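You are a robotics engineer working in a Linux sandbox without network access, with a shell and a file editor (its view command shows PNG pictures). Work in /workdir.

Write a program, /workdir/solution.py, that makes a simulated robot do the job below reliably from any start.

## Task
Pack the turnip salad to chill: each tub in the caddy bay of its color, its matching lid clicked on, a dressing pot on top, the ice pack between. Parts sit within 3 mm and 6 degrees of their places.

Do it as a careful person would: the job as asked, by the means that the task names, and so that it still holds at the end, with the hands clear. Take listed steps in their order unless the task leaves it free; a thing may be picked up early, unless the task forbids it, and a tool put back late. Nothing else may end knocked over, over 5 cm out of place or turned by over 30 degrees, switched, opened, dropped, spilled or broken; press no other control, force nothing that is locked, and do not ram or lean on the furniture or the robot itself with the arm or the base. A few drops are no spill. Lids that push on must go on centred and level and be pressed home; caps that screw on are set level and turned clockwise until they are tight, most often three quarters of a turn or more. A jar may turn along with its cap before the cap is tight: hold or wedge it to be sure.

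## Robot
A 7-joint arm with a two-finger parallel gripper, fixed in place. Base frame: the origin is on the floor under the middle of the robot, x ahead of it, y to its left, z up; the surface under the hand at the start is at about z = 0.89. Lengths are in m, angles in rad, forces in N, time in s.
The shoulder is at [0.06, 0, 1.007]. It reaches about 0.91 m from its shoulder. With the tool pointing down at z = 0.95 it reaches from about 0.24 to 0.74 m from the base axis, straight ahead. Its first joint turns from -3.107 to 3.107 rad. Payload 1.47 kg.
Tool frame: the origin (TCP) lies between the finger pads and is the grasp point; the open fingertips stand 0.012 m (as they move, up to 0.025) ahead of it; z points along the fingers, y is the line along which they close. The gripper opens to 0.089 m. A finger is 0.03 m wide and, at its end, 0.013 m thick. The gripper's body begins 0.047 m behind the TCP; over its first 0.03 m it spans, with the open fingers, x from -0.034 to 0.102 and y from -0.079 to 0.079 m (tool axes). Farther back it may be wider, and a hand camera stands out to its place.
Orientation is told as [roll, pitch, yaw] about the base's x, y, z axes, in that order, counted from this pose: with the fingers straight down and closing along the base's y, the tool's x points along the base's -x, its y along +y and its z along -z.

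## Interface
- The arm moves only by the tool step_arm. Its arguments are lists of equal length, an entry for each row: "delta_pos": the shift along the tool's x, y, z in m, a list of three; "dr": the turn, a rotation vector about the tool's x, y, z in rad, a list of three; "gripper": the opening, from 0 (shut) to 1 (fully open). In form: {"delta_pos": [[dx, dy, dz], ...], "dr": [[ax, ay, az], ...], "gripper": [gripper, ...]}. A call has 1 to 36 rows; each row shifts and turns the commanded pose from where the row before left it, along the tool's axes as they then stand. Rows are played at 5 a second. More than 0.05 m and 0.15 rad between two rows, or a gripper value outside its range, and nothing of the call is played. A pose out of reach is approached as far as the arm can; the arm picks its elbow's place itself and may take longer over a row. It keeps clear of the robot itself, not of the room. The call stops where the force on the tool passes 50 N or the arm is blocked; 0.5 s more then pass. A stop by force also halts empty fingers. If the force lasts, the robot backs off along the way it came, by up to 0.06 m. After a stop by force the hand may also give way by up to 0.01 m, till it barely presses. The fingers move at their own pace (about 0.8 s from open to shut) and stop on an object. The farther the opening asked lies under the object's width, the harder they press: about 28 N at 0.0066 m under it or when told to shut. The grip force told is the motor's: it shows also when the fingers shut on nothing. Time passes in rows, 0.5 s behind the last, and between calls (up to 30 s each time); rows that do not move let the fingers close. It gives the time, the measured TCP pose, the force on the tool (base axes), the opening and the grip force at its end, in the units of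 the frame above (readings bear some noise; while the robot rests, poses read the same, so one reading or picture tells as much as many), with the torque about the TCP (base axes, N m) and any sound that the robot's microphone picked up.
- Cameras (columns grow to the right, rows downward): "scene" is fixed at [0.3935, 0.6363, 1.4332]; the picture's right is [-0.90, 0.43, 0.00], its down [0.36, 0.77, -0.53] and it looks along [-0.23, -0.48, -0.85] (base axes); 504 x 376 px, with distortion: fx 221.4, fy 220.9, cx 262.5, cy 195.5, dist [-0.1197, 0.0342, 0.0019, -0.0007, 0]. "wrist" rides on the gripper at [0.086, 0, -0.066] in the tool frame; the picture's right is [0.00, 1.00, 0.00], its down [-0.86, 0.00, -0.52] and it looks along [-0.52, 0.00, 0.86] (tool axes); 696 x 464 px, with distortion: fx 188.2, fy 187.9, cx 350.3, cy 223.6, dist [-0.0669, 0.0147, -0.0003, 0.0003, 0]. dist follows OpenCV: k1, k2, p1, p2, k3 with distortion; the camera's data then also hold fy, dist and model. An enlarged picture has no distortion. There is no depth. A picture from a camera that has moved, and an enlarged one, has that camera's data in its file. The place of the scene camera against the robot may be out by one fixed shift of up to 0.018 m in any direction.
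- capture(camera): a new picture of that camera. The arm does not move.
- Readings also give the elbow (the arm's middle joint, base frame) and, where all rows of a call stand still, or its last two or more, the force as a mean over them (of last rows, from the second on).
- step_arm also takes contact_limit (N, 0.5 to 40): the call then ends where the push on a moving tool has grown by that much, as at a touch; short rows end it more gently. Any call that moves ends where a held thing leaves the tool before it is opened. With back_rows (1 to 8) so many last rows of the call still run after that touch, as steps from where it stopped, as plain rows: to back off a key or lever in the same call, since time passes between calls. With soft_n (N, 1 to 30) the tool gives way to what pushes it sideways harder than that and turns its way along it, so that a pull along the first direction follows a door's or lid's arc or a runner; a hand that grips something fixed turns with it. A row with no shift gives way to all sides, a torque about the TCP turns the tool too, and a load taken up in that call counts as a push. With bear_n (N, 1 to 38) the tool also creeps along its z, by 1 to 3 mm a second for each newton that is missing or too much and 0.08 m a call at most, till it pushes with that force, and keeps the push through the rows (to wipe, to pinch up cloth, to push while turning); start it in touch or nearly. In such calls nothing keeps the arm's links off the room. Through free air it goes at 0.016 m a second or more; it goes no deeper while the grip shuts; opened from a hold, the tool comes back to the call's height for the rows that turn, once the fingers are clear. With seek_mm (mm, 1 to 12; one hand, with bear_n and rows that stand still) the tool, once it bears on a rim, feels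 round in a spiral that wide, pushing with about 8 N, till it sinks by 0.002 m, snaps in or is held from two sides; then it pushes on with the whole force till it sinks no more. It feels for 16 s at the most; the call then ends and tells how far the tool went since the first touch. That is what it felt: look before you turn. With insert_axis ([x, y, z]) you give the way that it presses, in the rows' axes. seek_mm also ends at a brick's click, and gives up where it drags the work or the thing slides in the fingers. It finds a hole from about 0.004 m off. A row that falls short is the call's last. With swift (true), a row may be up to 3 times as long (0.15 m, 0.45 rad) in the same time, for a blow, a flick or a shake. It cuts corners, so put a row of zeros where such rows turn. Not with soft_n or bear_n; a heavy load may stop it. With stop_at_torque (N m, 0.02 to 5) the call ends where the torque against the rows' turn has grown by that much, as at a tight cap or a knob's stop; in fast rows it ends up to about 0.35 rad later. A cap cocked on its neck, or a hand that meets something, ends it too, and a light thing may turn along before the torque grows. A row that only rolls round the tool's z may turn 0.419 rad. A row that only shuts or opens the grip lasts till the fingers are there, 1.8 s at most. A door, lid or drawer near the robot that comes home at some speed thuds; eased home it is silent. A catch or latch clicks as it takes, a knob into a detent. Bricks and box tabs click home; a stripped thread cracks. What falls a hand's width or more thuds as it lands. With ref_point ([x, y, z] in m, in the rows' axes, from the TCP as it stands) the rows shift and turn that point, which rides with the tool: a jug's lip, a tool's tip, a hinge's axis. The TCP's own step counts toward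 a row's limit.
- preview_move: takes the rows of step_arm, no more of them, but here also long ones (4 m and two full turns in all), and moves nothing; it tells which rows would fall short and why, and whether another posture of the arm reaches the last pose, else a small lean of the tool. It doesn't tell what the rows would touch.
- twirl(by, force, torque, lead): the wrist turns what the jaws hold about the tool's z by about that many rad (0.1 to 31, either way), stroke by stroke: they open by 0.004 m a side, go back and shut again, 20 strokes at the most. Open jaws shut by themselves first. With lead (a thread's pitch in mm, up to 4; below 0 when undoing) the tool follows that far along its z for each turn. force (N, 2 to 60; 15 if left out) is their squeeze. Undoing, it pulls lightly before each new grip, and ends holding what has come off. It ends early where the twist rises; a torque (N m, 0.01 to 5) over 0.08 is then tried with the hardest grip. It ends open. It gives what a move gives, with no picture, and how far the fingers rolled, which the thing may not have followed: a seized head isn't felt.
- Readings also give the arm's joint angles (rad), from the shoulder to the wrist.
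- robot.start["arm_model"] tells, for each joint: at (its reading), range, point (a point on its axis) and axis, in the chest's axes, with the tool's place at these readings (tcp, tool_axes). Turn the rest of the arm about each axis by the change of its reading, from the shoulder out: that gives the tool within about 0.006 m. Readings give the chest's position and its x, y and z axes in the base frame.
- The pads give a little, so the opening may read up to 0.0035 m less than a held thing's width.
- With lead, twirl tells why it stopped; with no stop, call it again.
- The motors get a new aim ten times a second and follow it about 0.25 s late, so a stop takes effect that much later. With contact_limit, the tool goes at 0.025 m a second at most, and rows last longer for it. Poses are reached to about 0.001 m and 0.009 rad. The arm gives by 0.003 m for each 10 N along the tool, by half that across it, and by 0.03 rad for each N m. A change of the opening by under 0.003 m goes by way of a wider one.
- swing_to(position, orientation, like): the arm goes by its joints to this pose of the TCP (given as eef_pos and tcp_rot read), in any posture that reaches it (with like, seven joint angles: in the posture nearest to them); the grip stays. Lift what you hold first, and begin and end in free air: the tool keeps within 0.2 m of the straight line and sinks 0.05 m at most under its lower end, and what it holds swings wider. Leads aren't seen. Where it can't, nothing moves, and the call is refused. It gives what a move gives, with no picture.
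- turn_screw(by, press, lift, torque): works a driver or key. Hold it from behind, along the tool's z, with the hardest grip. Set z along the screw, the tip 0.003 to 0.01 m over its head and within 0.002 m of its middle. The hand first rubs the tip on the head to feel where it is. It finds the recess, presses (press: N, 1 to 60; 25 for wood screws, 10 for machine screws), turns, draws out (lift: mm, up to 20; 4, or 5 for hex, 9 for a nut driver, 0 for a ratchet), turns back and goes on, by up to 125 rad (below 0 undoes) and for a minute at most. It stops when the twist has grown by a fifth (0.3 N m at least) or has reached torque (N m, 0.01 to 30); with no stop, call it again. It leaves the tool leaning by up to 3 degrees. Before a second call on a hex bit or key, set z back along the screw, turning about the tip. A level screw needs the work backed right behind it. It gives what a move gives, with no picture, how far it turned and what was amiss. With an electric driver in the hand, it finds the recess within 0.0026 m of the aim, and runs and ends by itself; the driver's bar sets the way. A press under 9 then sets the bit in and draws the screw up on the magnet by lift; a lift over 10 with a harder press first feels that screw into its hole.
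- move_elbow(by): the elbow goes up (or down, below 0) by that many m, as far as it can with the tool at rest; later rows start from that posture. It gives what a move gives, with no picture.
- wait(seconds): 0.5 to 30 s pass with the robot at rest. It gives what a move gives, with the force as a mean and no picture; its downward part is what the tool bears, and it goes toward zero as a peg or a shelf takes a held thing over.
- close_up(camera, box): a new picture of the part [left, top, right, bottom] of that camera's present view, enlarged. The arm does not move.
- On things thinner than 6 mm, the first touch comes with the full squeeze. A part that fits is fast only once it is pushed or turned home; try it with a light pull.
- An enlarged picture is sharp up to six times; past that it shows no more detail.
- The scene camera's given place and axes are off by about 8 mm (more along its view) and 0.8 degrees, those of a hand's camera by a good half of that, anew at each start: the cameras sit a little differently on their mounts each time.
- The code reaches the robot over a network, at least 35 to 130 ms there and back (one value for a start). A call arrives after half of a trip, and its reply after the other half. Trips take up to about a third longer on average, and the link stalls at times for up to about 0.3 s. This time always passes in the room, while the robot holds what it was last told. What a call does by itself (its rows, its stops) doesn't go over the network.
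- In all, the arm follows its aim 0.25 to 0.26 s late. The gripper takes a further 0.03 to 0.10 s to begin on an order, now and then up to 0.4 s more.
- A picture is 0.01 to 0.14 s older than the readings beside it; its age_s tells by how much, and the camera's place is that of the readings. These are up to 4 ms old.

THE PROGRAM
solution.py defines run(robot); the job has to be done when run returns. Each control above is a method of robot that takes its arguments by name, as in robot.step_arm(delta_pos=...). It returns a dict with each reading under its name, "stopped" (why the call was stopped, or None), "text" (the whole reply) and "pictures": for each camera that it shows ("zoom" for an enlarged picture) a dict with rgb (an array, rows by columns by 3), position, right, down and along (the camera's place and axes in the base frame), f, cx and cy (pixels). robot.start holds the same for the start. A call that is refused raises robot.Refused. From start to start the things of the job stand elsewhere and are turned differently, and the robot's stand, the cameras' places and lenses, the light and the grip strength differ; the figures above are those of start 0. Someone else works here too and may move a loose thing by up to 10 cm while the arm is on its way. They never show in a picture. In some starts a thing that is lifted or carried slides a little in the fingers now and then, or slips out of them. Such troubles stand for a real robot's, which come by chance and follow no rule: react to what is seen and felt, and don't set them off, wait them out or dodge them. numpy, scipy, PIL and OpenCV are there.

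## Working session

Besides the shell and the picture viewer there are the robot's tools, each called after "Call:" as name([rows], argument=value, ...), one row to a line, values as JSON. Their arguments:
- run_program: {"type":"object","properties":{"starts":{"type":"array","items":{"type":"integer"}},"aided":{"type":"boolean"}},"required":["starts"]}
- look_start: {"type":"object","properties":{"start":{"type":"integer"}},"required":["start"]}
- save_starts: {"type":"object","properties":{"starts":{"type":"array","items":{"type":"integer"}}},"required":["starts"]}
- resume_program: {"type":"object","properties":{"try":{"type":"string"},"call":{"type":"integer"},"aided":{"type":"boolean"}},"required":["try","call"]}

Start 0 reads:
time: 0.0
eef_pos: [0.2848, 0.3649, 1.18]
tcp_rot: [0.0, 0.0, 0.0]
wrist_force: [-0.5, -0.2, -0.6]
ft_torque: [-0.02, 0.02, -0.01]
width: 0.0888
grasp_force: 0.1
joint angles: [1.005, -0.098, 0.014, 1.532, 0.002, 1.707, -2.124]
elbow: [0.0702, 0.0227, 1.3028]
chest position: [0.0001, -0.0002, 1.007]
chest axes: [[1.0, 0.0, 0.0], [0.0, 1.0, 0.0], [0.0, 0.0, 1.0]]
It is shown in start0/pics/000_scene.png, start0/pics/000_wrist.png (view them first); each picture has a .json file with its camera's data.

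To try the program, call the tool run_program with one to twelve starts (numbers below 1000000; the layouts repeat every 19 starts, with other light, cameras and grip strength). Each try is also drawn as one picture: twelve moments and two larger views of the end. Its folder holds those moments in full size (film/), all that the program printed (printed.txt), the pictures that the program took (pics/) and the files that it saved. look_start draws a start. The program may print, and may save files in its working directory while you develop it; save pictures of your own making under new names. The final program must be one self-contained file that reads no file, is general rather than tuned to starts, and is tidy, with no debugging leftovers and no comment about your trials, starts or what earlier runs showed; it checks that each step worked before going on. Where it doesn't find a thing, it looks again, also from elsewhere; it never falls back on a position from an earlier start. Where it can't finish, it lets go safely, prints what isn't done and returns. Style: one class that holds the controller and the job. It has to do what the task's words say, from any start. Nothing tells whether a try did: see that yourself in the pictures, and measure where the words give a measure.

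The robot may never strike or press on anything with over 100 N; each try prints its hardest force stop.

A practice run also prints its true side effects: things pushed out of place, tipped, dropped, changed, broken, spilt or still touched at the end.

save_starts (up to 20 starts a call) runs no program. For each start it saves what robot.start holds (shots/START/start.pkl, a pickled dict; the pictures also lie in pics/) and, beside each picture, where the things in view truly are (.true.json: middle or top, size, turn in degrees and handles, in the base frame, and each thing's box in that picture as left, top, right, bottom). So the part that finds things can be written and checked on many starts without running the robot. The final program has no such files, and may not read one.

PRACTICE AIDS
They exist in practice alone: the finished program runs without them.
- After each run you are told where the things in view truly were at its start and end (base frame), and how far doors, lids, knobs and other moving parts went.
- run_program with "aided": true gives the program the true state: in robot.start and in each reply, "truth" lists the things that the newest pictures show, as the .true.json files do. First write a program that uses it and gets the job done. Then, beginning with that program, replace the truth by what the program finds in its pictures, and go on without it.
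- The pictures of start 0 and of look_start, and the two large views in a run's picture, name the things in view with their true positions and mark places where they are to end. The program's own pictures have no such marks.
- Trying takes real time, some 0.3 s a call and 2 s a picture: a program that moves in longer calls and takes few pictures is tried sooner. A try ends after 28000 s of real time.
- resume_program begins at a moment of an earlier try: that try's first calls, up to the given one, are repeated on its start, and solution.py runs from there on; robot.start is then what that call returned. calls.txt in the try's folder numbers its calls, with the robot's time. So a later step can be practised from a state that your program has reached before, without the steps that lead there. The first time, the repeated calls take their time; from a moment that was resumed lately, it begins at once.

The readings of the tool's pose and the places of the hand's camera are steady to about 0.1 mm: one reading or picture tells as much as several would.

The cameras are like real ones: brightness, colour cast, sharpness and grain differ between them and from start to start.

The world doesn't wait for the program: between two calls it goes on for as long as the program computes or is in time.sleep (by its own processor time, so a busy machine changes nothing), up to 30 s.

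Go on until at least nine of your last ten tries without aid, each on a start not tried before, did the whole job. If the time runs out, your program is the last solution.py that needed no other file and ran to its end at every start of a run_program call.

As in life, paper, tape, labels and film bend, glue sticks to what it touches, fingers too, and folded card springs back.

```bash
cd /workdir; ls -laR . | head -50; cat start0/pics/*.json; nproc; free -g; python3 -c "import cv2, scipy, numpy; print(cv2.__version__, scipy.__version__, numpy.__version__)"
```

```text
.:
total 16
drwxr-xr-x  4 agent agent 4096 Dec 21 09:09 .
drwxr-xr-x 22 root  root  4096 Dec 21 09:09 ..
drwxr-xr-x  2 agent agent 4096 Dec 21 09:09 pics
drwxr-xr-x  3 agent agent 4096 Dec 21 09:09 start0

./pics:
total 8
drwxr-xr-x 2 agent agent 4096 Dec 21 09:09 .
drwxr-xr-x 4 agent agent 4096 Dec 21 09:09 ..

./start0:
total 12
drwxr-xr-x 3 agent agent 4096 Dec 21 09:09 .
drwxr-xr-x 4 agent agent 4096 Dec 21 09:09 ..
drwxr-xr-x 2 agent agent 4096 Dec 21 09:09 pics

./start0/pics:
total 772
drwxr-xr-x 2 agent agent   4096 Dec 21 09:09 .
drwxr-xr-x 3 agent agent   4096 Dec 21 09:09 ..
-rw-r--r-- 1 agent agent    274 Jan  1  1970 000_scene.json
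-rw-r--r-- 1 agent agent 303399 Jan  1  1970 000_scene.png
-rw-r--r-- 1 agent agent    274 Jan  1  1970 000_wrist.json
-rw-r--r-- 1 agent agent 465114 Jan  1  1970 000_wrist.png
{"position": [0.3935, 0.6363, 1.4332], "right": [-0.9038, 0.428, 0.0], "down": [0.363, 0.7665, -0.5298], "along": [-0.2268, -0.4788, -0.8481], "f": 221.4, "cx": 262.5, "cy": 195.5, "fy": 220.9, "dist": [-0.1197, 0.0342, 0.0019, -0.0007, 0], "model": "radial", "age_s": 0.08}{"position": [0.1988, 0.366, 1.2458], "right": [-0.0002, 1.0, 0.0019], "down": [0.8561, -0.0008, 0.5167], "along": [0.5167, 0.0018, -0.8561], "f": 188.2, "cx": 350.3, "cy": 223.6, "fy": 187.9, "dist": [-0.0669, 0.0147, -0.0003, 0.0003, 0], "model": "radial", "age_s": 0.032}2
               total        used        free      shared  buff/cache   available
Mem:               3           0           3           0           0           3
Swap:              0           0           0
4.12.0 1.16.1 2.3.5
```

View /workdir/start0/pics/000_scene.png

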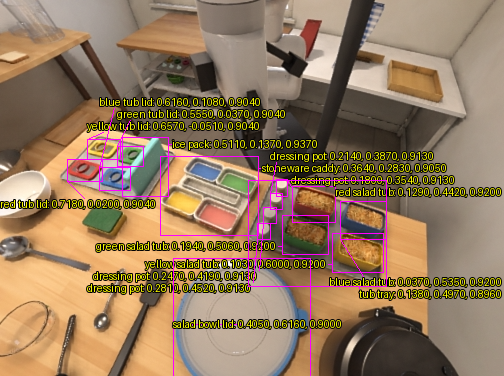

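View /workdir/start0/pics/000_wrist.png

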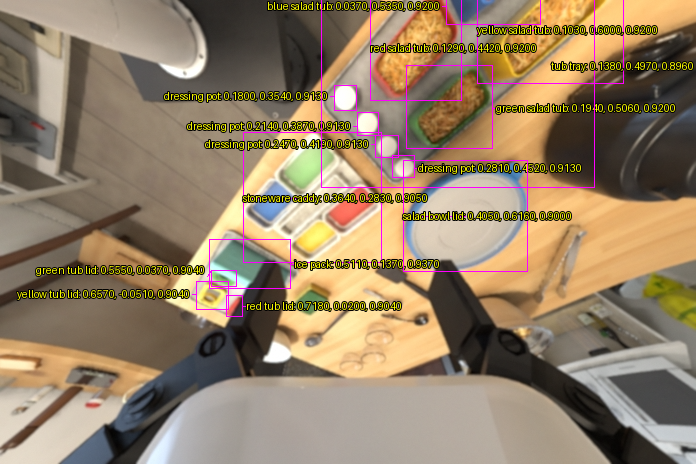

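Call:
save_starts(starts=[0,1,2,3,4,5,6,7,8,9,10,11,12,13,14,15,16,17,18])

```text
shots/0: start.pkl, pics/000_scene.true.json, pics/000_wrist.true.json
shots/1: start.pkl, pics/000_scene.true.json, pics/000_wrist.true.json
shots/2: start.pkl, pics/000_scene.true.json, pics/000_wrist.true.json
shots/3: start.pkl, pics/000_scene.true.json, pics/000_wrist.true.json
shots/4: start.pkl, pics/000_scene.true.json, pics/000_wrist.true.json
shots/5: start.pkl, pics/000_scene.true.json, pics/000_wrist.true.json
shots/6: start.pkl, pics/000_scene.true.json, pics/000_wrist.true.json
shots/7: start.pkl, pics/000_scene.true.json, pics/000_wrist.true.json
shots/8: start.pkl, pics/000_scene.true.json, pics/000_wrist.true.json
shots/9: start.pkl, pics/000_scene.true.json, pics/000_wrist.true.json
shots/10: start.pkl, pics/000_scene.true.json, pics/000_wrist.true.json
shots/11: start.pkl, pics/000_scene.true.json, pics/000_wrist.true.json
shots/12: start.pkl, pics/000_scene.true.json, pics/000_wrist.true.json
shots/13: start.pkl, pics/000_scene.true.json, pics/000_wrist.true.json
shots/14: start.pkl, pics/000_scene.true.json, pics/000_wrist.true.json
shots/15: start.pkl, pics/000_scene.true.json, pics/000_wrist.true.json
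shots/16: start.pkl, pics/000_scene.true.json, pics/000_wrist.true.json
shots/17: start.pkl, pics/000_scene.true.json, pics/000_wrist.true.json
shots/18: start.pkl, pics/000_scene.true.json, pics/000_wrist.true.json
```

Call:
look_start(start=1)

```text
time: 0.0
eef_pos: [0.1898, 0.422, 1.1583]
tcp_rot: [0.0, 0.0, 0.0]
wrist_force: [0.3, 0.0, 1.5]
ft_torque: [0.01, -0.01, -0.01]
width: 0.0886
grasp_force: 0.0
joint angles: [1.241, -0.079, 0.03, 1.576, 0.002, 1.642, -1.871]
elbow: [0.0647, 0.0261, 1.3015]
chest position: [0.0001, -0.0001, 1.007]
chest axes: [[1.0, 0.0, 0.0], [0.0, 1.0, 0.0], [0.0, 0.0, 1.0]]
pictures: runs/002_start1/pics/000_scene.png, runs/002_start1/pics/000_wrist.png
```

```bash
cd /workdir; ls -R shots/0; cat shots/0/pics/000_scene.true.json; echo; python3 -c "
import pickle
d=pickle.load(open('shots/0/start.pkl','rb'))
def show(d,ind=0):
    for k,v in d.items():
        if isinstance(v,dict):
            print(' '*ind,k); show(v,ind+2)
        else:
            print(' '*ind,k, getattr(v,'shape',None) if hasattr(v,'shape') and v.size>20 else v)
show(d)
"
```

```text
shots/0:
pics
start.pkl

shots/0/pics:
000_scene.json
000_scene.png
000_scene.true.json
000_wrist.json
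000_wrist.png
000_wrist.true.json
{"time_s": 0.0, "things": [{"name": "stoneware caddy", "centre": [0.364, 0.283, 0.905], "size": [0.218, 0.183, 0.031], "yaw": -48.0, "tilt": 0, "foot_top_z": [0.89, 0.921], "box": [160, 156, 258, 235]}, {"name": "red salad tub", "centre": [0.129, 0.442, 0.92], "size": [0.1, 0.056, 0.052], "yaw": -44.0, "tilt": 0, "foot_top_z": [0.894, 0.946], "box": [292, 186, 335, 222]}, {"name": "dressing pot", "centre": [0.18, 0.354, 0.913], "size": [0.031, 0.031, 0.038], "yaw": -46.0, "tilt": 0, "foot_top_z": [0.894, 0.932], "box": [276, 179, 287, 196]}, {"name": "yellow salad tub", "centre": [0.103, 0.6, 0.92], "size": [0.1, 0.056, 0.052], "yaw": -45.0, "tilt": 0, "foot_top_z": [0.894, 0.946], "box": [332, 233, 383, 272]}, {"name": "dressing pot", "centre": [0.214, 0.387, 0.913], "size": [0.031, 0.031, 0.038], "yaw": -46.0, "tilt": 0, "foot_top_z": [0.894, 0.932], "box": [270, 193, 282, 209]}, {"name": "green salad tub", "centre": [0.194, 0.506, 0.92], "size": [0.1, 0.056, 0.052], "yaw": -46.0, "tilt": 0, "foot_top_z": [0.894, 0.946], "box": [282, 215, 328, 254]}, {"name": "dressing pot", "centre": [0.247, 0.419, 0.913], "size": [0.031, 0.031, 0.038], "yaw": -46.0, "tilt": 0, "foot_top_z": [0.894, 0.932], "box": [263, 207, 276, 223]}, {"name": "blue salad tub", "centre": [0.037, 0.535, 0.92], "size": [0.1, 0.056, 0.052], "yaw": -47.0, "tilt": 0, "foot_top_z": [0.894, 0.946], "box": [340, 201, 386, 239]}, {"name": "dressing pot", "centre": [0.281, 0.452, 0.913], "size": [0.031, 0.031, 0.038], "yaw": -46.0, "tilt": 0, "foot_top_z": [0.894, 0.932], "box": [257, 223, 270, 239]}, {"name": "ice pack", "centre": [0.511, 0.137, 0.937], "size": [0.16, 0.022, 0.086], "yaw": 49.0, "tilt": 0, "foot_top_z": [0.894, 0.98], "box": [122, 137, 168, 196]}, {"name": "red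 tub lid", "centre": [0.718, 0.02, 0.904], "size": [0.106, 0.062, 0.021], "yaw": -42.0, "tilt": 0, "foot_top_z": [0.894, 0.915], "box": [67, 159, 102, 181]}, {"name": "yellow tub lid", "centre": [0.657, -0.051, 0.904], "size": [0.106, 0.062, 0.021], "yaw": -41.0, "tilt": 0, "foot_top_z": [0.894, 0.915], "box": [87, 139, 120, 159]}, {"name": "green tub lid", "centre": [0.555, 0.037, 0.904], "size": [0.106, 0.062, 0.021], "yaw": -40.0, "tilt": 0, "foot_top_z": [0.894, 0.915], "box": [117, 146, 143, 166]}, {"name": "blue tub lid", "centre": [0.616, 0.108, 0.904], "size": [0.106, 0.062, 0.021], "yaw": -39.0, "tilt": 0, "foot_top_z": [0.894, 0.915], "box": [99, 167, 130, 190]}, {"name": "tub tray", "centre": [0.138, 0.497, 0.896], "size": [0.335, 0.2, 0.012], "yaw": -46.0, "tilt": 0, "foot_top_z": [0.89, 0.902], "box": [248, 180, 386, 286]}, {"name": "salad bowl lid", "centre": [0.405, 0.616, 0.9], "size": [0.279, 0.257, 0.021], "yaw": 155.0, "tilt": 0, "foot_top_z": [0.889, 0.91], "box": [173, 258, 310, 395]}]}
 stopped None
 text time: 0.0
eef_pos: [0.2848, 0.3649, 1.18]
tcp_rot: [0.0, 0.0, 0.0]
wrist_force: [-0.5, -0.2, -0.6]
ft_torque: [-0.02, 0.02, -0.01]
width: 0.0888
grasp_force: 0.1
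joint angles: [1.005, -0.098, 0.014, 1.532, 0.002, 1.707, -2.124]
elbow: [0.0702, 0.0227, 1.3028]
chest position: [0.0001, -0.0002, 1.007]
chest axes: [[1.0, 0.0, 0.0], [0.0, 1.0, 0.0], [0.0, 0.0, 1.0]]
 time 0.0
 eef_pos [0.2848, 0.3649, 1.18]
 tcp_rot [0.0, 0.0, 0.0]
 wrist_force [-0.5, -0.2, -0.6]
 ft_torque [-0.02, 0.02, -0.01]
 width 0.0888
 grasp_force 0.1
 joint angles [1.005, -0.098, 0.014, 1.532, 0.002, 1.707, -2.124]
 elbow [0.0702, 0.0227, 1.3028]
 chest position [0.0001, -0.0002, 1.007]
 chest axes [[1.0, 0.0, 0.0], [0.0, 1.0, 0.0], [0.0, 0.0, 1.0]]
 pictures
   scene
     position [0.3935 0.6363 1.4332]
     right [-0.9038  0.428   0.    ]
     down [ 0.363   0.7665 -0.5298]
     along [-0.2268 -0.4788 -0.8481]
     f 221.4
     cx 262.5
     cy 195.5
     fy 220.9
     dist [-0.1197  0.0342  0.0019 -0.0007  0.    ]
     model radial
     age_s 0.08
     rgb (376, 504, 3)
   wrist
     position [0.1988 0.366  1.2458]
     right [-2.0e-04  1.0e+00  1.9e-03]
     down [ 8.561e-01 -8.000e-04  5.167e-01]
     along [ 0.5167  0.0018 -0.8561]
     f 188.2
     cx 350.3
     cy 223.6
     fy 187.9
     dist [-0.0669  0.0147 -0.0003  0.0003  0.    ]
     model radial
     age_s 0.032
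     rgb (464, 696, 3)
 arm_model
   at [1.00444, -0.09774, 0.01326, 1.5324, 0.00122, 1.70693, -2.12372]
   range [[-3.05433, 3.05433], [-2.02458, 2.05949], [-3.05433, 3.05433], [-0.05236, 3.15905], [-3.05433, 3.05433], [-1.65806, 3.10669], [-3.05433, 3.05433]]
   point [[0.06, 0.0, 0.0], [0.06, 0.0, 0.0], [0.0447, -0.0241, 0.2916], [0.0721, 0.0204, 0.2967], [0.2448, 0.3002, 0.4199], [0.2448, 0.3002, 0.4199], [0.2847, 0.3649, 0.3229]]
   axis [[0.0, 0.0, 1.0], [-0.8439, 0.5365, 0.0], [-0.0523, -0.0823, 0.9952], [-0.8508, 0.5254, -0.0013], [0.5204, 0.8431, 0.1356], [-0.8509, 0.5253, 0.0], [0.0, -0.0001, -1.0]]
   slides [False, False, False, False, False, False, False]
   tcp [0.2847, 0.3649, 0.1731]
   tool_axes [[-1.0, 0.0001, 0.0], [0.0001, 1.0, -0.0001], [0.0, -0.0001, -1.0]]
```

View /workdir/runs/002_start1/pics/000_scene.png

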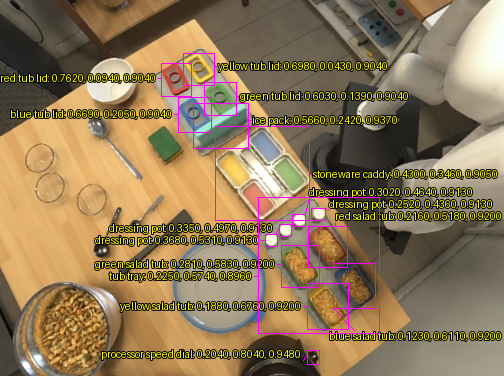

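```bash
cd /workdir; mkdir -p v; cat > mont.py <<'E'
import pickle, numpy as np, cv2, json
for g in range(0,19,6):
    ims=[]
    for s in range(g,min(g+6,19)):
        d=pickle.load(open(f'shots/{s}/start.pkl','rb'))
        im=d['pictures']['scene']['rgb'][:,:,::-1].copy()
        im=cv2.resize(im,None,fx=1.3,fy=1.3,interpolation=cv2.INTER_CUBIC)
        cv2.putText(im,str(s),(5,25),0,1,(0,0,255),2)
        ims.append(im)
    while len(ims)<6: ims.append(ims[0]*0)
    cv2.imwrite(f'v/m{g}.png',np.vstack([np.hstack(ims[:3]),np.hstack(ims[3:])]))
for s in range(19):
    d=pickle.load(open(f'shots/{s}/start.pkl','rb'))
    T={}
    for c in ['scene','wrist']:
        for t in json.load(open(f'shots/{s}/pics/000_{c}.true.json'))['things']:
            T[(t['name'],tuple(t['centre']))]=t
    sc=d['pictures']['scene']
    print(s,d['eef_pos'],d['tcp_rot'],'cam',sc['position'],sc['along'],sc['f'],sc['rgb'].shape, d['pictures']['wrist']['f'], d['chest position'])
    if s<19:
      for k,t in sorted(T.items()):
        if 'pot' in t['name'] and s>2: continue
        if 'tub' in t['name'] and 'tray' not in t['name'] and 'red' not in t['name'] and s>2: continue
        print('    ',t['name'],t['centre'],t['size'],t['yaw'],t['foot_top_z'])
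E
python3 mont.py
```

```text
0 [0.2848, 0.3649, 1.18] [0.0, 0.0, 0.0] cam [0.3935 0.6363 1.4332] [-0.2268 -0.4788 -0.8481] 221.4 (376, 504, 3) 188.2 [0.0001, -0.0002, 1.007]
     blue salad tub [0.037, 0.535, 0.92] [0.1, 0.056, 0.052] -47.0 [0.894, 0.946]
     blue tub lid [0.616, 0.108, 0.904] [0.106, 0.062, 0.021] -39.0 [0.894, 0.915]
     dressing pot [0.18, 0.354, 0.913] [0.031, 0.031, 0.038] -46.0 [0.894, 0.932]
     dressing pot [0.214, 0.387, 0.913] [0.031, 0.031, 0.038] -46.0 [0.894, 0.932]
     dressing pot [0.247, 0.419, 0.913] [0.031, 0.031, 0.038] -46.0 [0.894, 0.932]
     dressing pot [0.281, 0.452, 0.913] [0.031, 0.031, 0.038] -46.0 [0.894, 0.932]
     green salad tub [0.194, 0.506, 0.92] [0.1, 0.056, 0.052] -46.0 [0.894, 0.946]
     green tub lid [0.555, 0.037, 0.904] [0.106, 0.062, 0.021] -40.0 [0.894, 0.915]
     ice pack [0.511, 0.137, 0.937] [0.16, 0.022, 0.086] 49.0 [0.894, 0.98]
     red salad tub [0.129, 0.442, 0.92] [0.1, 0.056, 0.052] -44.0 [0.894, 0.946]
     red tub lid [0.718, 0.02, 0.904] [0.106, 0.062, 0.021] -42.0 [0.894, 0.915]
     salad bowl lid [0.405, 0.616, 0.9] [0.279, 0.257, 0.021] 155.0 [0.889, 0.91]
     stoneware caddy [0.364, 0.283, 0.905] [0.218, 0.183, 0.031] -48.0 [0.89, 0.921]
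     tub tray [0.138, 0.497, 0.896] [0.335, 0.2, 0.012] -46.0 [0.89, 0.902]
     yellow salad tub [0.103, 0.6, 0.92] [0.1, 0.056, 0.052] -45.0 [0.894, 0.946]
     yellow tub lid [0.657, -0.051, 0.904] [0.106, 0.062, 0.021] -41.0 [0.894, 0.915]
1 [0.1898, 0.422, 1.1583] [0.0, 0.0, 0.0] cam [0.4008 0.4962 1.5892] [ 0.0268 -0.1322 -0.9909] 240.3 (376, 504, 3) 188.2 [0.0001, -0.0001, 1.007]
     blue salad tub [0.123, 0.611, 0.92] [0.1, 0.056, 0.052] -46.0 [0.894, 0.946]
     blue tub lid [0.669, 0.205, 0.904] [0.106, 0.062, 0.021] -43.0 [0.894, 0.915]
     dressing pot [0.252, 0.436, 0.913] [0.031, 0.031, 0.038] 63.0 [0.894, 0.932]
     dressing pot [0.302, 0.464, 0.913] [0.031, 0.031, 0.038] -45.0 [0.894, 0.932]
     dressing pot [0.335, 0.497, 0.913] [0.031, 0.031, 0.038] -45.0 [0.894, 0.932]
     dressing pot [0.368, 0.531, 0.913] [0.031, 0.031, 0.038] -45.0 [0.894, 0.932]
     green salad tub [0.281, 0.583, 0.92] [0.1, 0.056, 0.052] -45.0 [0.894, 0.946]
     green tub lid [0.603, 0.139, 0.904] [0.106, 0.062, 0.021] -44.0 [0.894, 0.915]
     ice pack [0.566, 0.242, 0.937] [0.16, 0.022, 0.086] 45.0 [0.894, 0.98]Traceback (most recent call last):
  File "/workdir/mont.py", line 24, in <module>
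    print('    ',t['name'],t['centre'],t['size'],t['yaw'],t['foot_top_z'])
                                       ~^^^^^^^^
KeyError: 'size'
```

View /workdir/v/m0.png

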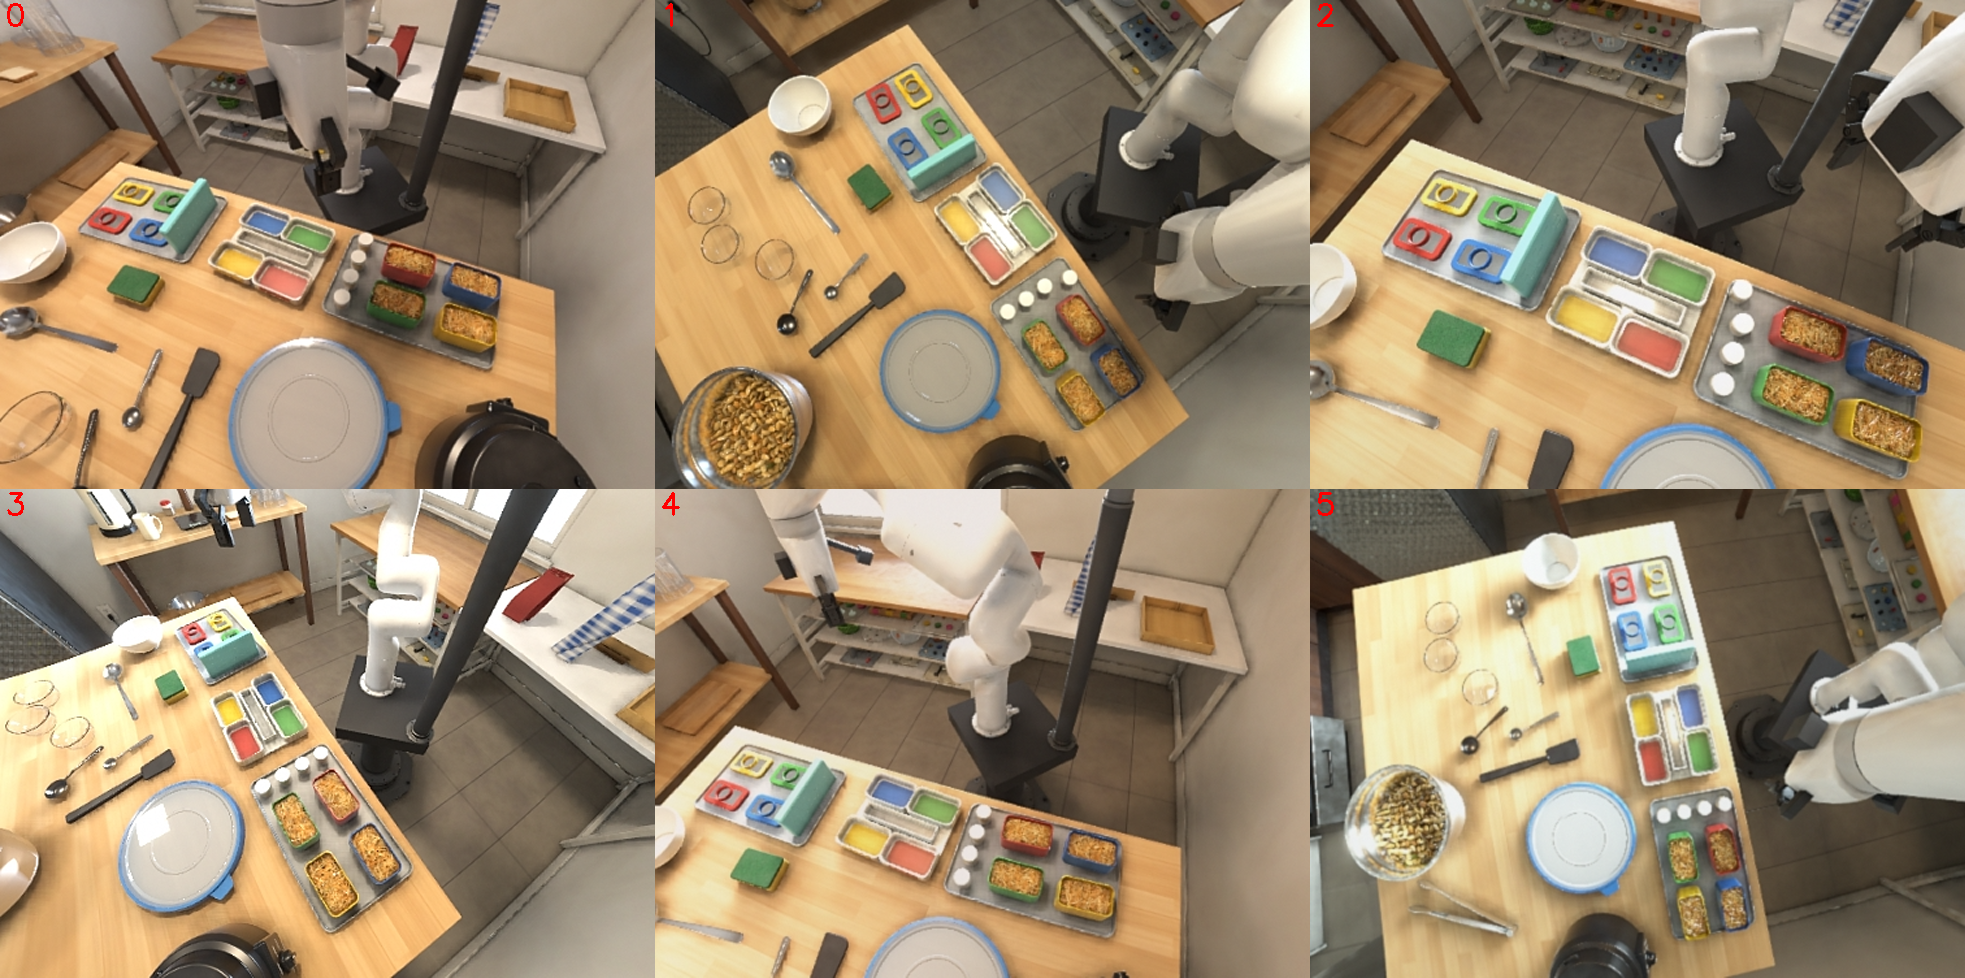

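```bash
cd /workdir; cat > tab.py <<'E'
import pickle, numpy as np, cv2, json
names=set()
for s in range(19):
    d=pickle.load(open(f'shots/{s}/start.pkl','rb'))
    T={}
    for c in ['scene','wrist']:
        for t in json.load(open(f'shots/{s}/pics/000_{c}.true.json'))['things']:
            T[(t['name'],tuple(t.get('centre',[0])))]=t
            names.add(t['name'])
    sc=d['pictures']['scene']
    cad=[t for t in T.values() if 'caddy' in t['name']][0]
    print(s,d['eef_pos'],'cam',sc['position'],sc['f'],'caddy',cad['centre'],cad['yaw'],cad['size'])
    a=np.radians(cad['yaw']); R=np.array([[np.cos(a),np.sin(a)],[-np.sin(a),np.cos(a)]])
    out=[]
    for k,t in sorted(T.items()):
        if 'centre' not in t or 'caddy' in t['name']: continue
        if not any(w in t['name'] for w in ['tub','pot','ice']): continue
        p=R@(np.array(t['centre'][:2])-cad['centre'][:2])
        nm=''.join(w[0] for w in t['name'].split())
        out.append(f"{nm}({p[0]*1000:.0f},{p[1]*1000:.0f},{t['yaw']-cad['yaw']:.0f}|r{np.hypot(*t['centre'][:2]):.2f})" if nm!='dp' else f"p({p[0]*1000:.0f},{p[1]*1000:.0f})")
    print('   ',' '.join(out))
print(names)
E
python3 tab.py
```

```text
0 [0.2848, 0.3649, 1.18] cam [0.3935 0.6363 1.4332] 221.4 caddy [0.364, 0.283, 0.905] -48.0 [0.218, 0.183, 0.031]
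    bst(-406,-74,1|r0.54) btl(299,70,9|r0.63) p(-176,-89) p(-178,-42) p(-179,4) p(-181,51) gst(-279,23,2|r0.54) gtl(311,-23,8|r0.56) ip(207,12,97|r0.53) rst(-275,-68,4|r0.46) rtl(432,87,6|r0.72) tt(-310,-25,2|r0.52) yst(-410,18,3|r0.61) ytl(444,-6,7|r0.66)
1 [0.1898, 0.422, 1.1583] cam [0.4008 0.4962 1.5892] 240.3 caddy [0.43, 0.346, 0.905] -41.0 [0.218, 0.183, 0.031]
    bst(-406,-1,-5|r0.62) btl(273,50,-2|r0.70) p(-193,-49) p(-174,5) p(-171,52) p(-168,99) gst(-268,81,-4|r0.65) gtl(266,-43,-3|r0.62) ip(171,11,86|r0.62) rst(-274,-11,-2|r0.56) rtl(416,28,170|r0.77) tt(-304,38,-4|r0.62) yst(-399,90,-3|r0.70) ytl(401,-53,-4|r0.70)
2 [0.1405, 0.426, 1.1748] cam [0.3959 0.4898 1.4312] 256.6 caddy [0.37, 0.359, 0.905] -45.0 [0.218, 0.183, 0.031]
    bst(-403,-47,-1|r0.61) btl(269,42,6|r0.62) p(-156,-75) p(-173,-24) p(-173,23) p(-173,70) gst(-272,45,0|r0.62) gtl(276,-51,5|r0.54) ip(174,-11,94|r0.54) rst(-272,-47,2|r0.54) rtl(404,52,3|r0.70) tt(-305,-1,0|r0.59) yst(-403,45,1|r0.69) ytl(411,-42,4|r0.63)
3 [0.3771, 0.1064, 1.2364] cam [0.0532 0.6364 1.4326] 198.4 caddy [0.334, 0.323, 0.905] -45.0 [0.218, 0.183, 0.031]
    bst(-420,-58,0|r0.58) btl(315,44,8|r0.60) p(-190,-78) p(-190,-30) p(-192,16) p(-192,63) gst(-291,37,1|r0.58) gtl(325,-49,7|r0.53) ip(221,-13,96|r0.51) rst(-288,-55,3|r0.50) rtl(450,58,5|r0.69) yst(-422,35,2|r0.65) ytl(460,-35,6|r0.63)
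4 [0.3893, -0.0444, 1.2348] cam [0.3924 0.635  1.5944] 257.8 caddy [0.427, 0.284, 0.905] -48.0 [0.218, 0.183, 0.031]
    bst(-394,-69,3|r0.54) btl(311,83,6|r0.71) p(-164,-77) p(-167,-30) p(-170,17) p(-173,63) gst(-270,32,4|r0.57) gtl(317,-11,5|r0.63) ip(216,30,94|r0.61) rst(-264,-60,6|r0.49) rtl(446,92,3|r0.79) yst(-401,23,5|r0.62) ytl(452,-2,4|r0.73)
5 [0.2358, 0.3682, 1.1856] cam [0.4016 0.4977 1.5891] 221.5 caddy [0.405, 0.394, 0.905] -45.0 [0.218, 0.183, 0.031]
    bst(-413,-54,-2|r0.65) btl(279,43,3|r0.67) p(-184,-82) p(-182,-35) p(-182,11) p(-182,59) gst(-281,36,-1|r0.66) gtl(281,-51,2|r0.59) ip(181,-6,91|r0.59) rst(-282,-56,1|r0.58) rtl(414,45,0|r0.74) tt(-315,-9,-1|r0.63) yst(-412,38,0|r0.73) ytl(416,-49,1|r0.67)
6 [0.3198, -0.0191, 1.1933] cam [0.0627 0.6394 1.5942] 265.8 caddy [0.37, 0.288, 0.905] -45.0 [0.218, 0.183, 0.031]
    bst(-388,-46,89|r0.53) btl(303,49,6|r0.63) p(-173,-71) p(-173,-23) p(-173,23) p(-173,70) gst(-272,46,0|r0.55) gtl(308,-44,5|r0.56) ip(206,-4,94|r0.53) rst(-272,-46,2|r0.47) rtl(436,59,3|r0.72) yst(-403,45,1|r0.62) ytl(443,-35,4|r0.66)
7 [0.3077, 0.3456, 1.2034] cam [0.4023 0.4945 1.4296] 234.5 caddy [0.503, 0.288, 0.905] -43.0 [0.218, 0.183, 0.031]
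    bst(-398,-26,-3|r0.57) btl(307,45,1|r0.77) p(-169,-59) p(-168,-12) p(-166,36) p(-164,82) gst(-265,61,-2|r0.62) gtl(304,-49,0|r0.69) ip(206,1,89|r0.67) rst(-268,-31,0|r0.53) rtl(441,42,-2|r0.85) tt(-298,16,-2|r0.58) yst(-395,65,-1|r0.66) ytl(439,-51,-1|r0.79)
8 [0.3703, 0.1072, 1.1379] cam [0.2205 0.4918 1.4301] 198.4 caddy [0.496, 0.35, 0.905] -42.0 [0.218, 0.183, 0.031]
    bst(-418,-21,-5|r0.64) btl(281,51,-2|r0.77) p(-189,-62) p(-186,-14) p(-184,32) p(-180,79) gst(-280,61,-4|r0.67) gtl(274,-43,-3|r0.68) ip(178,11,86|r0.68) rst(-286,-30,-2|r0.58) rtl(416,42,-5|r0.84) yst(-411,71,-3|r0.72) ytl(409,-52,-4|r0.77)
9 [0.3428, 0.1883, 1.2391] cam [0.4034 0.6403 1.5909] 222.6 caddy [0.437, 0.356, 0.905] -45.0 [0.218, 0.183, 0.031]
    bst(-404,-54,-2|r0.61) btl(313,63,2|r0.73) p(-175,-84) p(-174,-37) p(-173,10) p(-172,57) gst(-271,35,-1|r0.63) gtl(314,-31,1|r0.65) ip(215,16,90|r0.64) rst(-274,-57,1|r0.55) rtl(449,63,-1|r0.80) yst(-402,38,0|r0.69) ytl(449,-30,0|r0.73)
10 [0.3761, 0.1099, 1.1949] cam [0.0625 0.6393 1.5942] 275.6 caddy [0.535, 0.33, 0.905] -45.0 [0.218, 0.183, 0.031]
    bst(-390,-42,-1|r0.62) btl(286,57,2|r0.79) p(-169,-77) p(-161,-21) p(-160,27) p(-161,74) gst(-259,49,0|r0.67) gtl(285,-37,1|r0.72) ip(187,10,90|r0.70) rst(-259,-42,2|r0.58) rtl(421,55,-1|r0.87) yst(-390,49,1|r0.71) ytl(421,-39,0|r0.81)
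11 [0.33, 0.2413, 1.138] cam [0.3934 0.4883 1.4323] 285.8 caddy [0.334, 0.253, 0.905] -45.0 [0.218, 0.183, 0.031]
    bst(-404,-59,-2|r0.50) btl(305,43,0|r0.58) p(-175,-88) p(-173,-42) p(-173,6) p(-171,52) gst(-271,30,-1|r0.49) gtl(301,-51,-1|r0.51) ip(204,-0,88|r0.49) rst(-272,-62,1|r0.41) rtl(439,39,-3|r0.67) tt(-305,-15,-1|r0.47) yst(-402,34,0|r0.57) ytl(436,-55,-2|r0.61)
12 [0.2496, 0.3898, 1.2267] cam [0.3947 0.6344 1.4341] 242.3 caddy [0.412, 0.243, 0.905] -44.0 [0.218, 0.183, 0.031]
    bst(-449,-50,-3|r0.52) btl(265,56,2|r0.65) p(-220,-82) p(-218,-34) p(-218,12) p(-216,60) gst(-316,38,-2|r0.53) gtl(266,-38,1|r0.58) ip(167,8,90|r0.55) rst(-318,-65,183|r0.44) rtl(411,69,192|r0.76) tt(-350,-7,-2|r0.51) yst(-446,42,-1|r0.60) ytl(401,-37,0|r0.68)
13 [0.33, 0.3113, 1.2096] cam [0.3938 0.6346 1.4343] 247.6 caddy [0.334, 0.323, 0.905] -45.0 [0.218, 0.183, 0.031]
    bst(-404,-62,0|r0.57) btl(272,49,-3|r0.59) p(-173,-83) p(-174,-35) p(-175,11) p(-176,59) gst(-274,33,1|r0.56) gtl(262,-44,-4|r0.50) ip(168,13,85|r0.51) rst(-273,-59,3|r0.48) rtl(406,37,-6|r0.65) yst(-405,30,2|r0.63) ytl(397,-57,-5|r0.57)
14 [0.301, 0.3513, 1.2106] cam [0.2218 0.6328 1.4348] 279.6 caddy [0.511, 0.217, 0.905] -45.0 [0.218, 0.183, 0.031]
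    bst(-416,-49,-2|r0.51) btl(293,52,3|r0.76) p(-186,-77) p(-186,-30) p(-185,17) p(-185,64) gst(-284,41,-1|r0.56) gtl(295,-42,2|r0.69) ip(195,4,91|r0.66) rst(-285,-52,1|r0.47) rtl(429,54,0|r0.85) tt(-317,-5,-1|r0.52) yst(-414,42,0|r0.59) ytl(429,-40,1|r0.79)
15 [0.3175, 0.3366, 1.1677] cam [0.4023 0.641  1.5905] 249.7 caddy [0.348, 0.279, 0.905] -43.0 [0.218, 0.183, 0.031]
    bst(-394,-11,-3|r0.54) btl(277,62,3|r0.61) p(-165,-43) p(-164,4) p(-162,51) p(-161,98) gst(-261,77,-2|r0.55) gtl(280,-32,2|r0.53) ip(179,13,91|r0.52) rst(-264,-15,0|r0.47) rtl(414,78,-3|r0.71) tt(-295,32,-2|r0.53) yst(-391,81,-1|r0.62) ytl(415,-29,1|r0.63)
16 [0.2249, 0.3723, 1.2271] cam [0.3975 0.6359 1.4328] 198.4 caddy [0.476, 0.323, 0.905] -45.0 [0.218, 0.183, 0.031]
    bst(-385,-57,182|r0.58) btl(270,44,4|r0.72) p(-170,-86) p(-168,-40) p(-168,7) p(-168,54) gst(-267,31,-1|r0.62) gtl(274,-50,3|r0.64) ip(173,-7,92|r0.62) rst(-269,-61,1|r0.53) rtl(405,49,1|r0.80) tt(-301,-15,-1|r0.58) yst(-398,33,0|r0.66) ytl(409,-45,2|r0.73)
17 [0.2223, 0.3148, 1.1319] cam [0.4011 0.4944 1.5895] 239.9 caddy [0.405, 0.323, 0.905] -45.0 [0.218, 0.183, 0.031]
    bst(-407,-63,0|r0.57) btl(299,35,1|r0.66) p(-176,-81) p(-177,-35) p(-178,13) p(-180,59) gst(-277,33,1|r0.59) gtl(297,-59,0|r0.58) ip(199,-10,89|r0.57) rst(-276,-59,3|r0.50) rtl(434,33,-2|r0.74) tt(-310,-14,1|r0.56) yst(-409,30,2|r0.65) ytl(432,-62,-1|r0.67)
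18 [0.1629, 0.4332, 1.164] cam [0.2176 0.4893 1.5911] 216.8 caddy [0.472, 0.313, 0.905] -44.0 [0.218, 0.183, 0.031]
    bst(-427,-39,0|r0.60) btl(291,35,1|r0.72) p(-197,-60) p(-197,-12) p(-197,35) p(-199,82) gst(-297,55,1|r0.63) gtl(290,-60,0|r0.64) ip(191,-10,89|r0.63) rst(-296,-37,3|r0.54) rtl(426,31,-2|r0.80) tt(-329,9,1|r0.60) yst(-428,53,2|r0.68) ytl(424,-62,-1|r0.73)
{'blue tub lid', 'red salad tub', 'yellow salad tub', 'dressing pot', 'red tub lid', 'blue salad tub', 'yellow tub lid', 'green tub lid', 'tub tray', 'processor speed dial', 'sponge', 'salad bowl lid', 'processor spindle', 'stoneware caddy', 'green salad tub', 'ice pack', 'lid tray'}
```

View /workdir/v/m6.png

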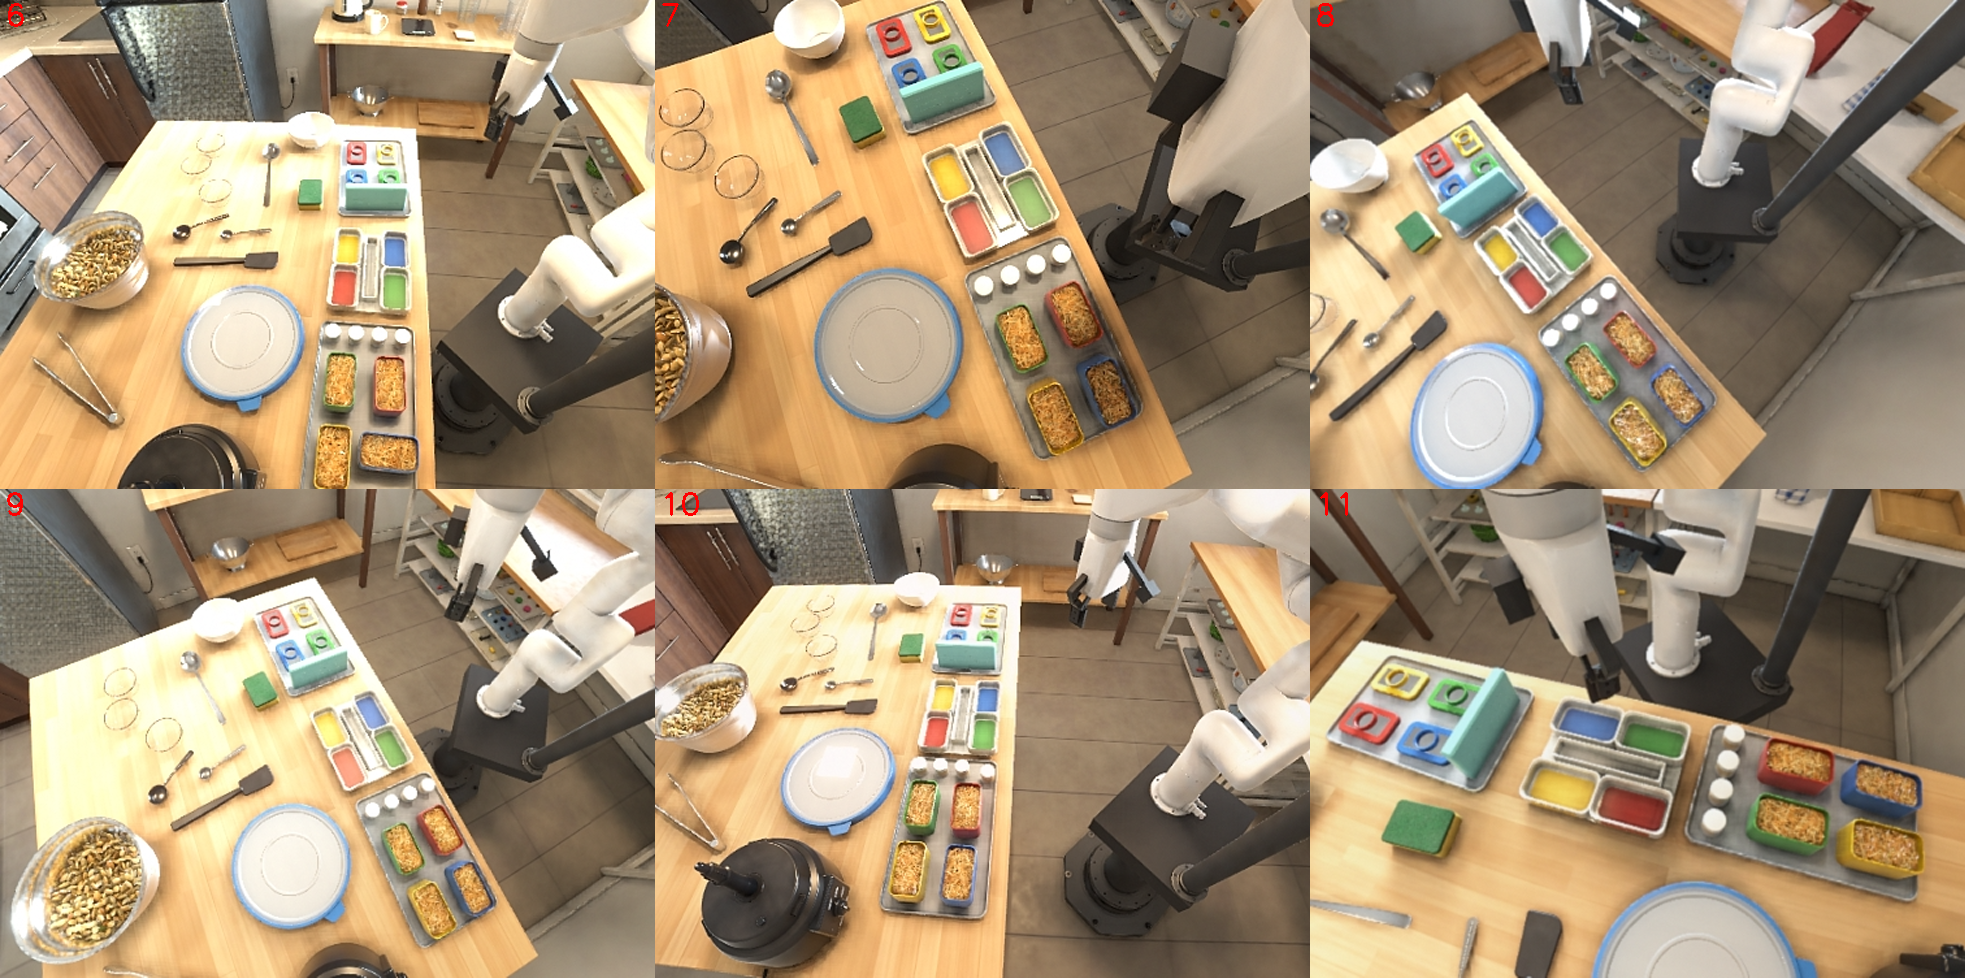

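View /workdir/v/m12.png

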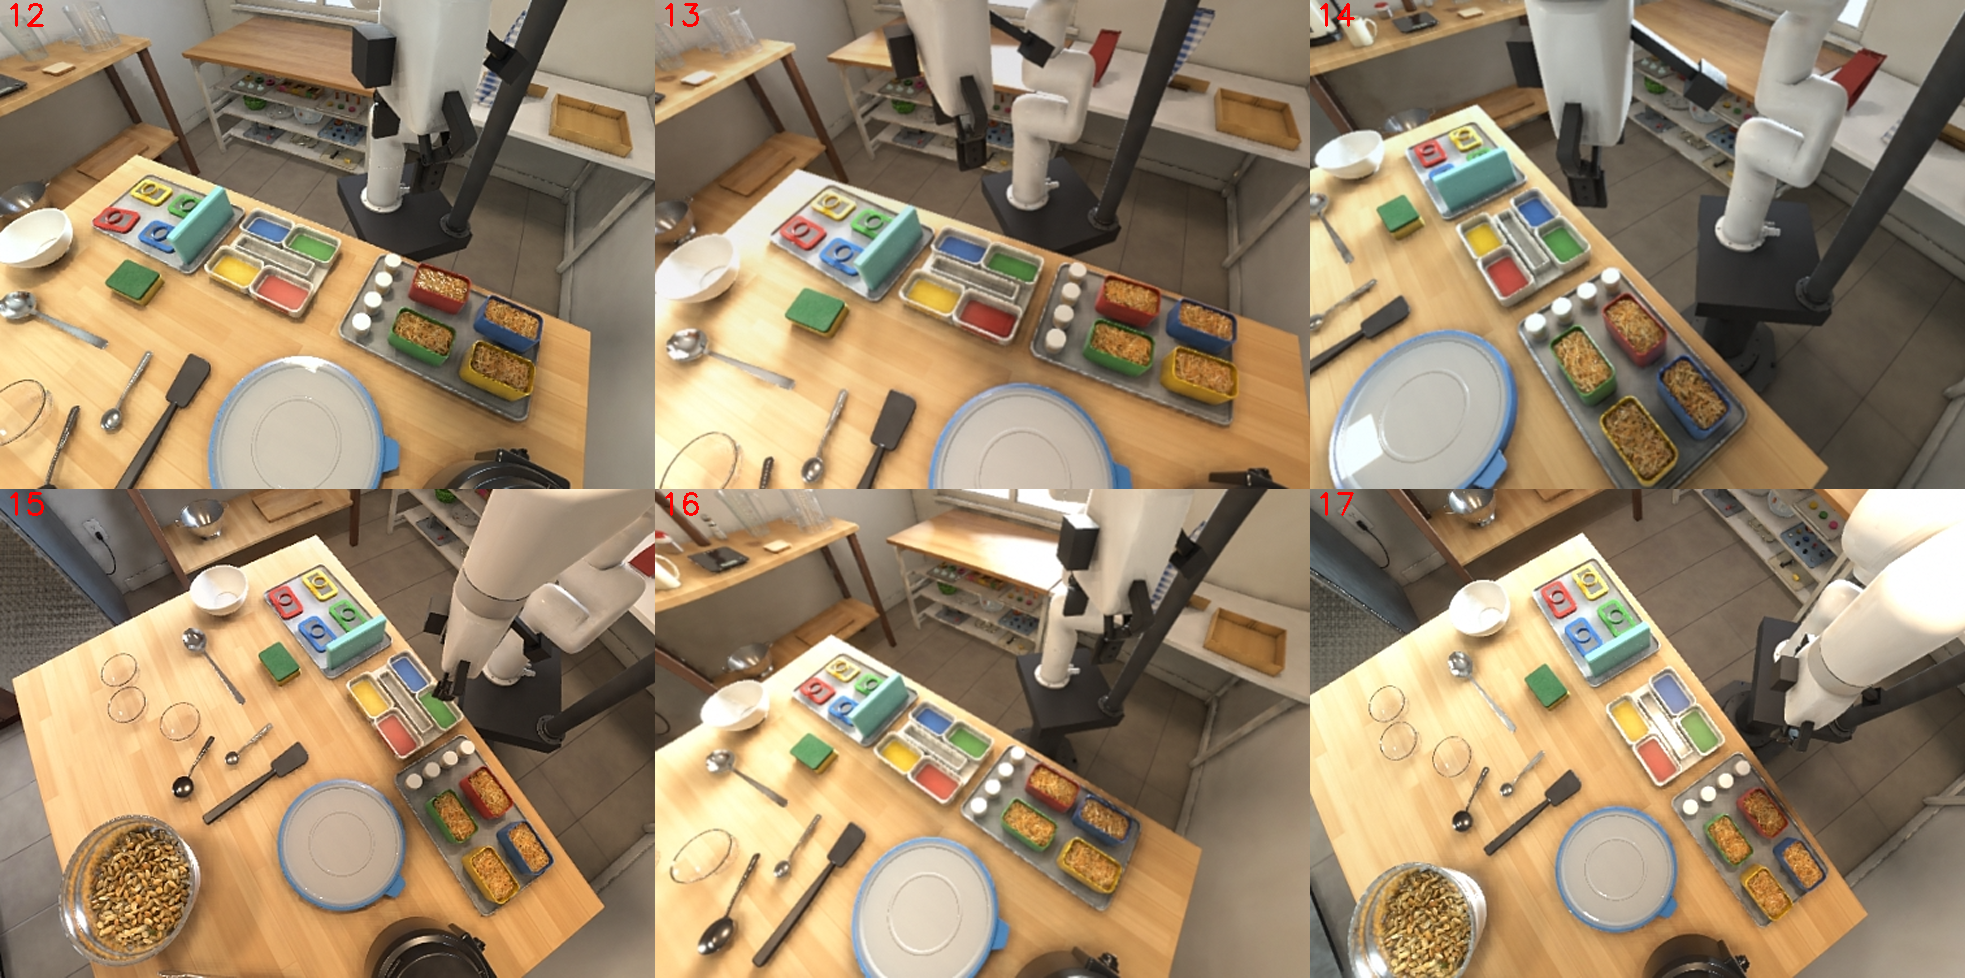

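```bash
cd /workdir; cat > devlib.py <<'E'
import numpy as np, pickle
from scipy.spatial.transform import Rotation as Rot
R0=np.diag([-1.,1,-1])
def tool(yaw,pitch=0,roll=0):
    return Rot.from_euler('xyz',[roll,pitch,yaw]).as_matrix()@R0
class Dev:
    def __init__(s,robot):
        s.r=robot; s.last=robot.start; s.g=1.0; s.n=0; s.log=[]
    @property
    def p(s): return np.array(s.last['eef_pos'])
    @property
    def R(s): return Rot.from_euler('xyz',s.last['tcp_rot']).as_matrix()@R0
    def rows(s,p,R,step=0.04,rs=0.14):
        p0,Ra=s.p,s.R
        rv=Rot.from_matrix(Ra.T@R).as_rotvec()
        n=max(1,int(np.ceil(max(np.linalg.norm(p-p0)/step,np.linalg.norm(rv)/rs))))
        dp=[];dr=[];Rc=Ra
        for i in range(n):
            dp.append((Rc.T@(p-p0)/n).tolist()); dr.append((rv/n).tolist()); Rc=Rc@Rot.from_rotvec(rv/n).as_matrix()
        return dp,dr
    def move(s,p,R=None,g=None,step=0.04,**k):
        if R is None: R=s.R
        if g is not None: s.g=g
        p=np.array(p,float)
        dp,dr=s.rows(p,R,step)
        s.last=s.r.step_arm(delta_pos=dp,dr=dr,gripper=[s.g]*len(dp),**k)
        print('move',np.round(p,4),'->',s.last['eef_pos'],s.last['tcp_rot'],'F',s.last['wrist_force'],'w',s.last['width'],s.last['grasp_force'],s.last['stopped'],'t',s.last['time'],list(s.last.get('pictures',{})))
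        return s.last
    def save(s,name,rep):
        pickle.dump(rep,open(f'{name}.pkl','wb'))
E
cat > explore1.py <<'E'
def run(robot):
    d=Dev(robot)
    T={t['name']:t for t in robot.start['truth']} if isinstance(robot.start['truth'],list) else None
    print(type(robot.start['truth']), list(T))
    cad=np.array(T['stoneware caddy']['centre']); y=np.radians(T['stoneware caddy']['yaw'])
    u=np.array([np.cos(y),np.sin(y),0])
    r=d.move(cad+[0,0,0.16],tool(y)); print(r['text']); print(r.keys())
    r=robot.capture(camera='wrist'); print(r['text']); print(r.keys()); d.save('a',r)
    r=robot.close_up(camera='wrist',box=[200,60,500,260]); print(r['text']); print({k:v for k,v in r['pictures']['zoom'].items() if k!='rgb'},r['pictures']['zoom']['rgb'].shape); d.save('b',r)
    r=robot.close_up(camera='wrist',box=[290,100,406,177]); print({k:v for k,v in r['pictures']['zoom'].items() if k!='rgb'},r['pictures']['zoom']['rgb'].shape); d.save('c',r)
    r=robot.close_up(camera='wrist',box=[0,0,696,464]); print({k:v for k,v in r['pictures']['zoom'].items() if k!='rgb'},r['pictures']['zoom']['rgb'].shape); d.save('d',r)
    r=robot.close_up(camera='wrist',box=[250,50,450,350]); print({k:v for k,v in r['pictures']['zoom'].items() if k!='rgb'},r['pictures']['zoom']['rgb'].shape); d.save('e',r)
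    r=robot.close_up(camera='scene',box=[60,120,180,200]); print({k:v for k,v in r['pictures']['zoom'].items() if k!='rgb'},r['pictures']['zoom']['rgb'].shape); d.save('f',r)
    r=robot.close_up(camera='scene',box=[250,170,390,290]); d.save('g',r)
    tub=np.array(T['green salad tub']['centre'])
    d.move(tub+[0,0,0.12],tool(y))
    r=robot.close_up(camera='wrist',box=[200,60,500,260]); d.save('h',r)
    d.move(tub+[0,0,0.2],tool(y-1.57))
    d.move(cad+[0,0,0.2],tool(y-3.14))
    lid=np.array(T['green tub lid']['centre'])
    d.move(lid+[0,0,0.2],tool(y-3.14))
    d.move(lid+[0,0,0.11],tool(y-3.14))
    r=robot.close_up(camera='wrist',box=[200,60,500,260]); d.save('i',r)
    r=robot.close_up(camera='scene',box=[60,60,220,220]); d.save('j',r)
    print(r['truth'])
E
cat devlib.py explore1.py > solution.py
```

```text
(no output)
```

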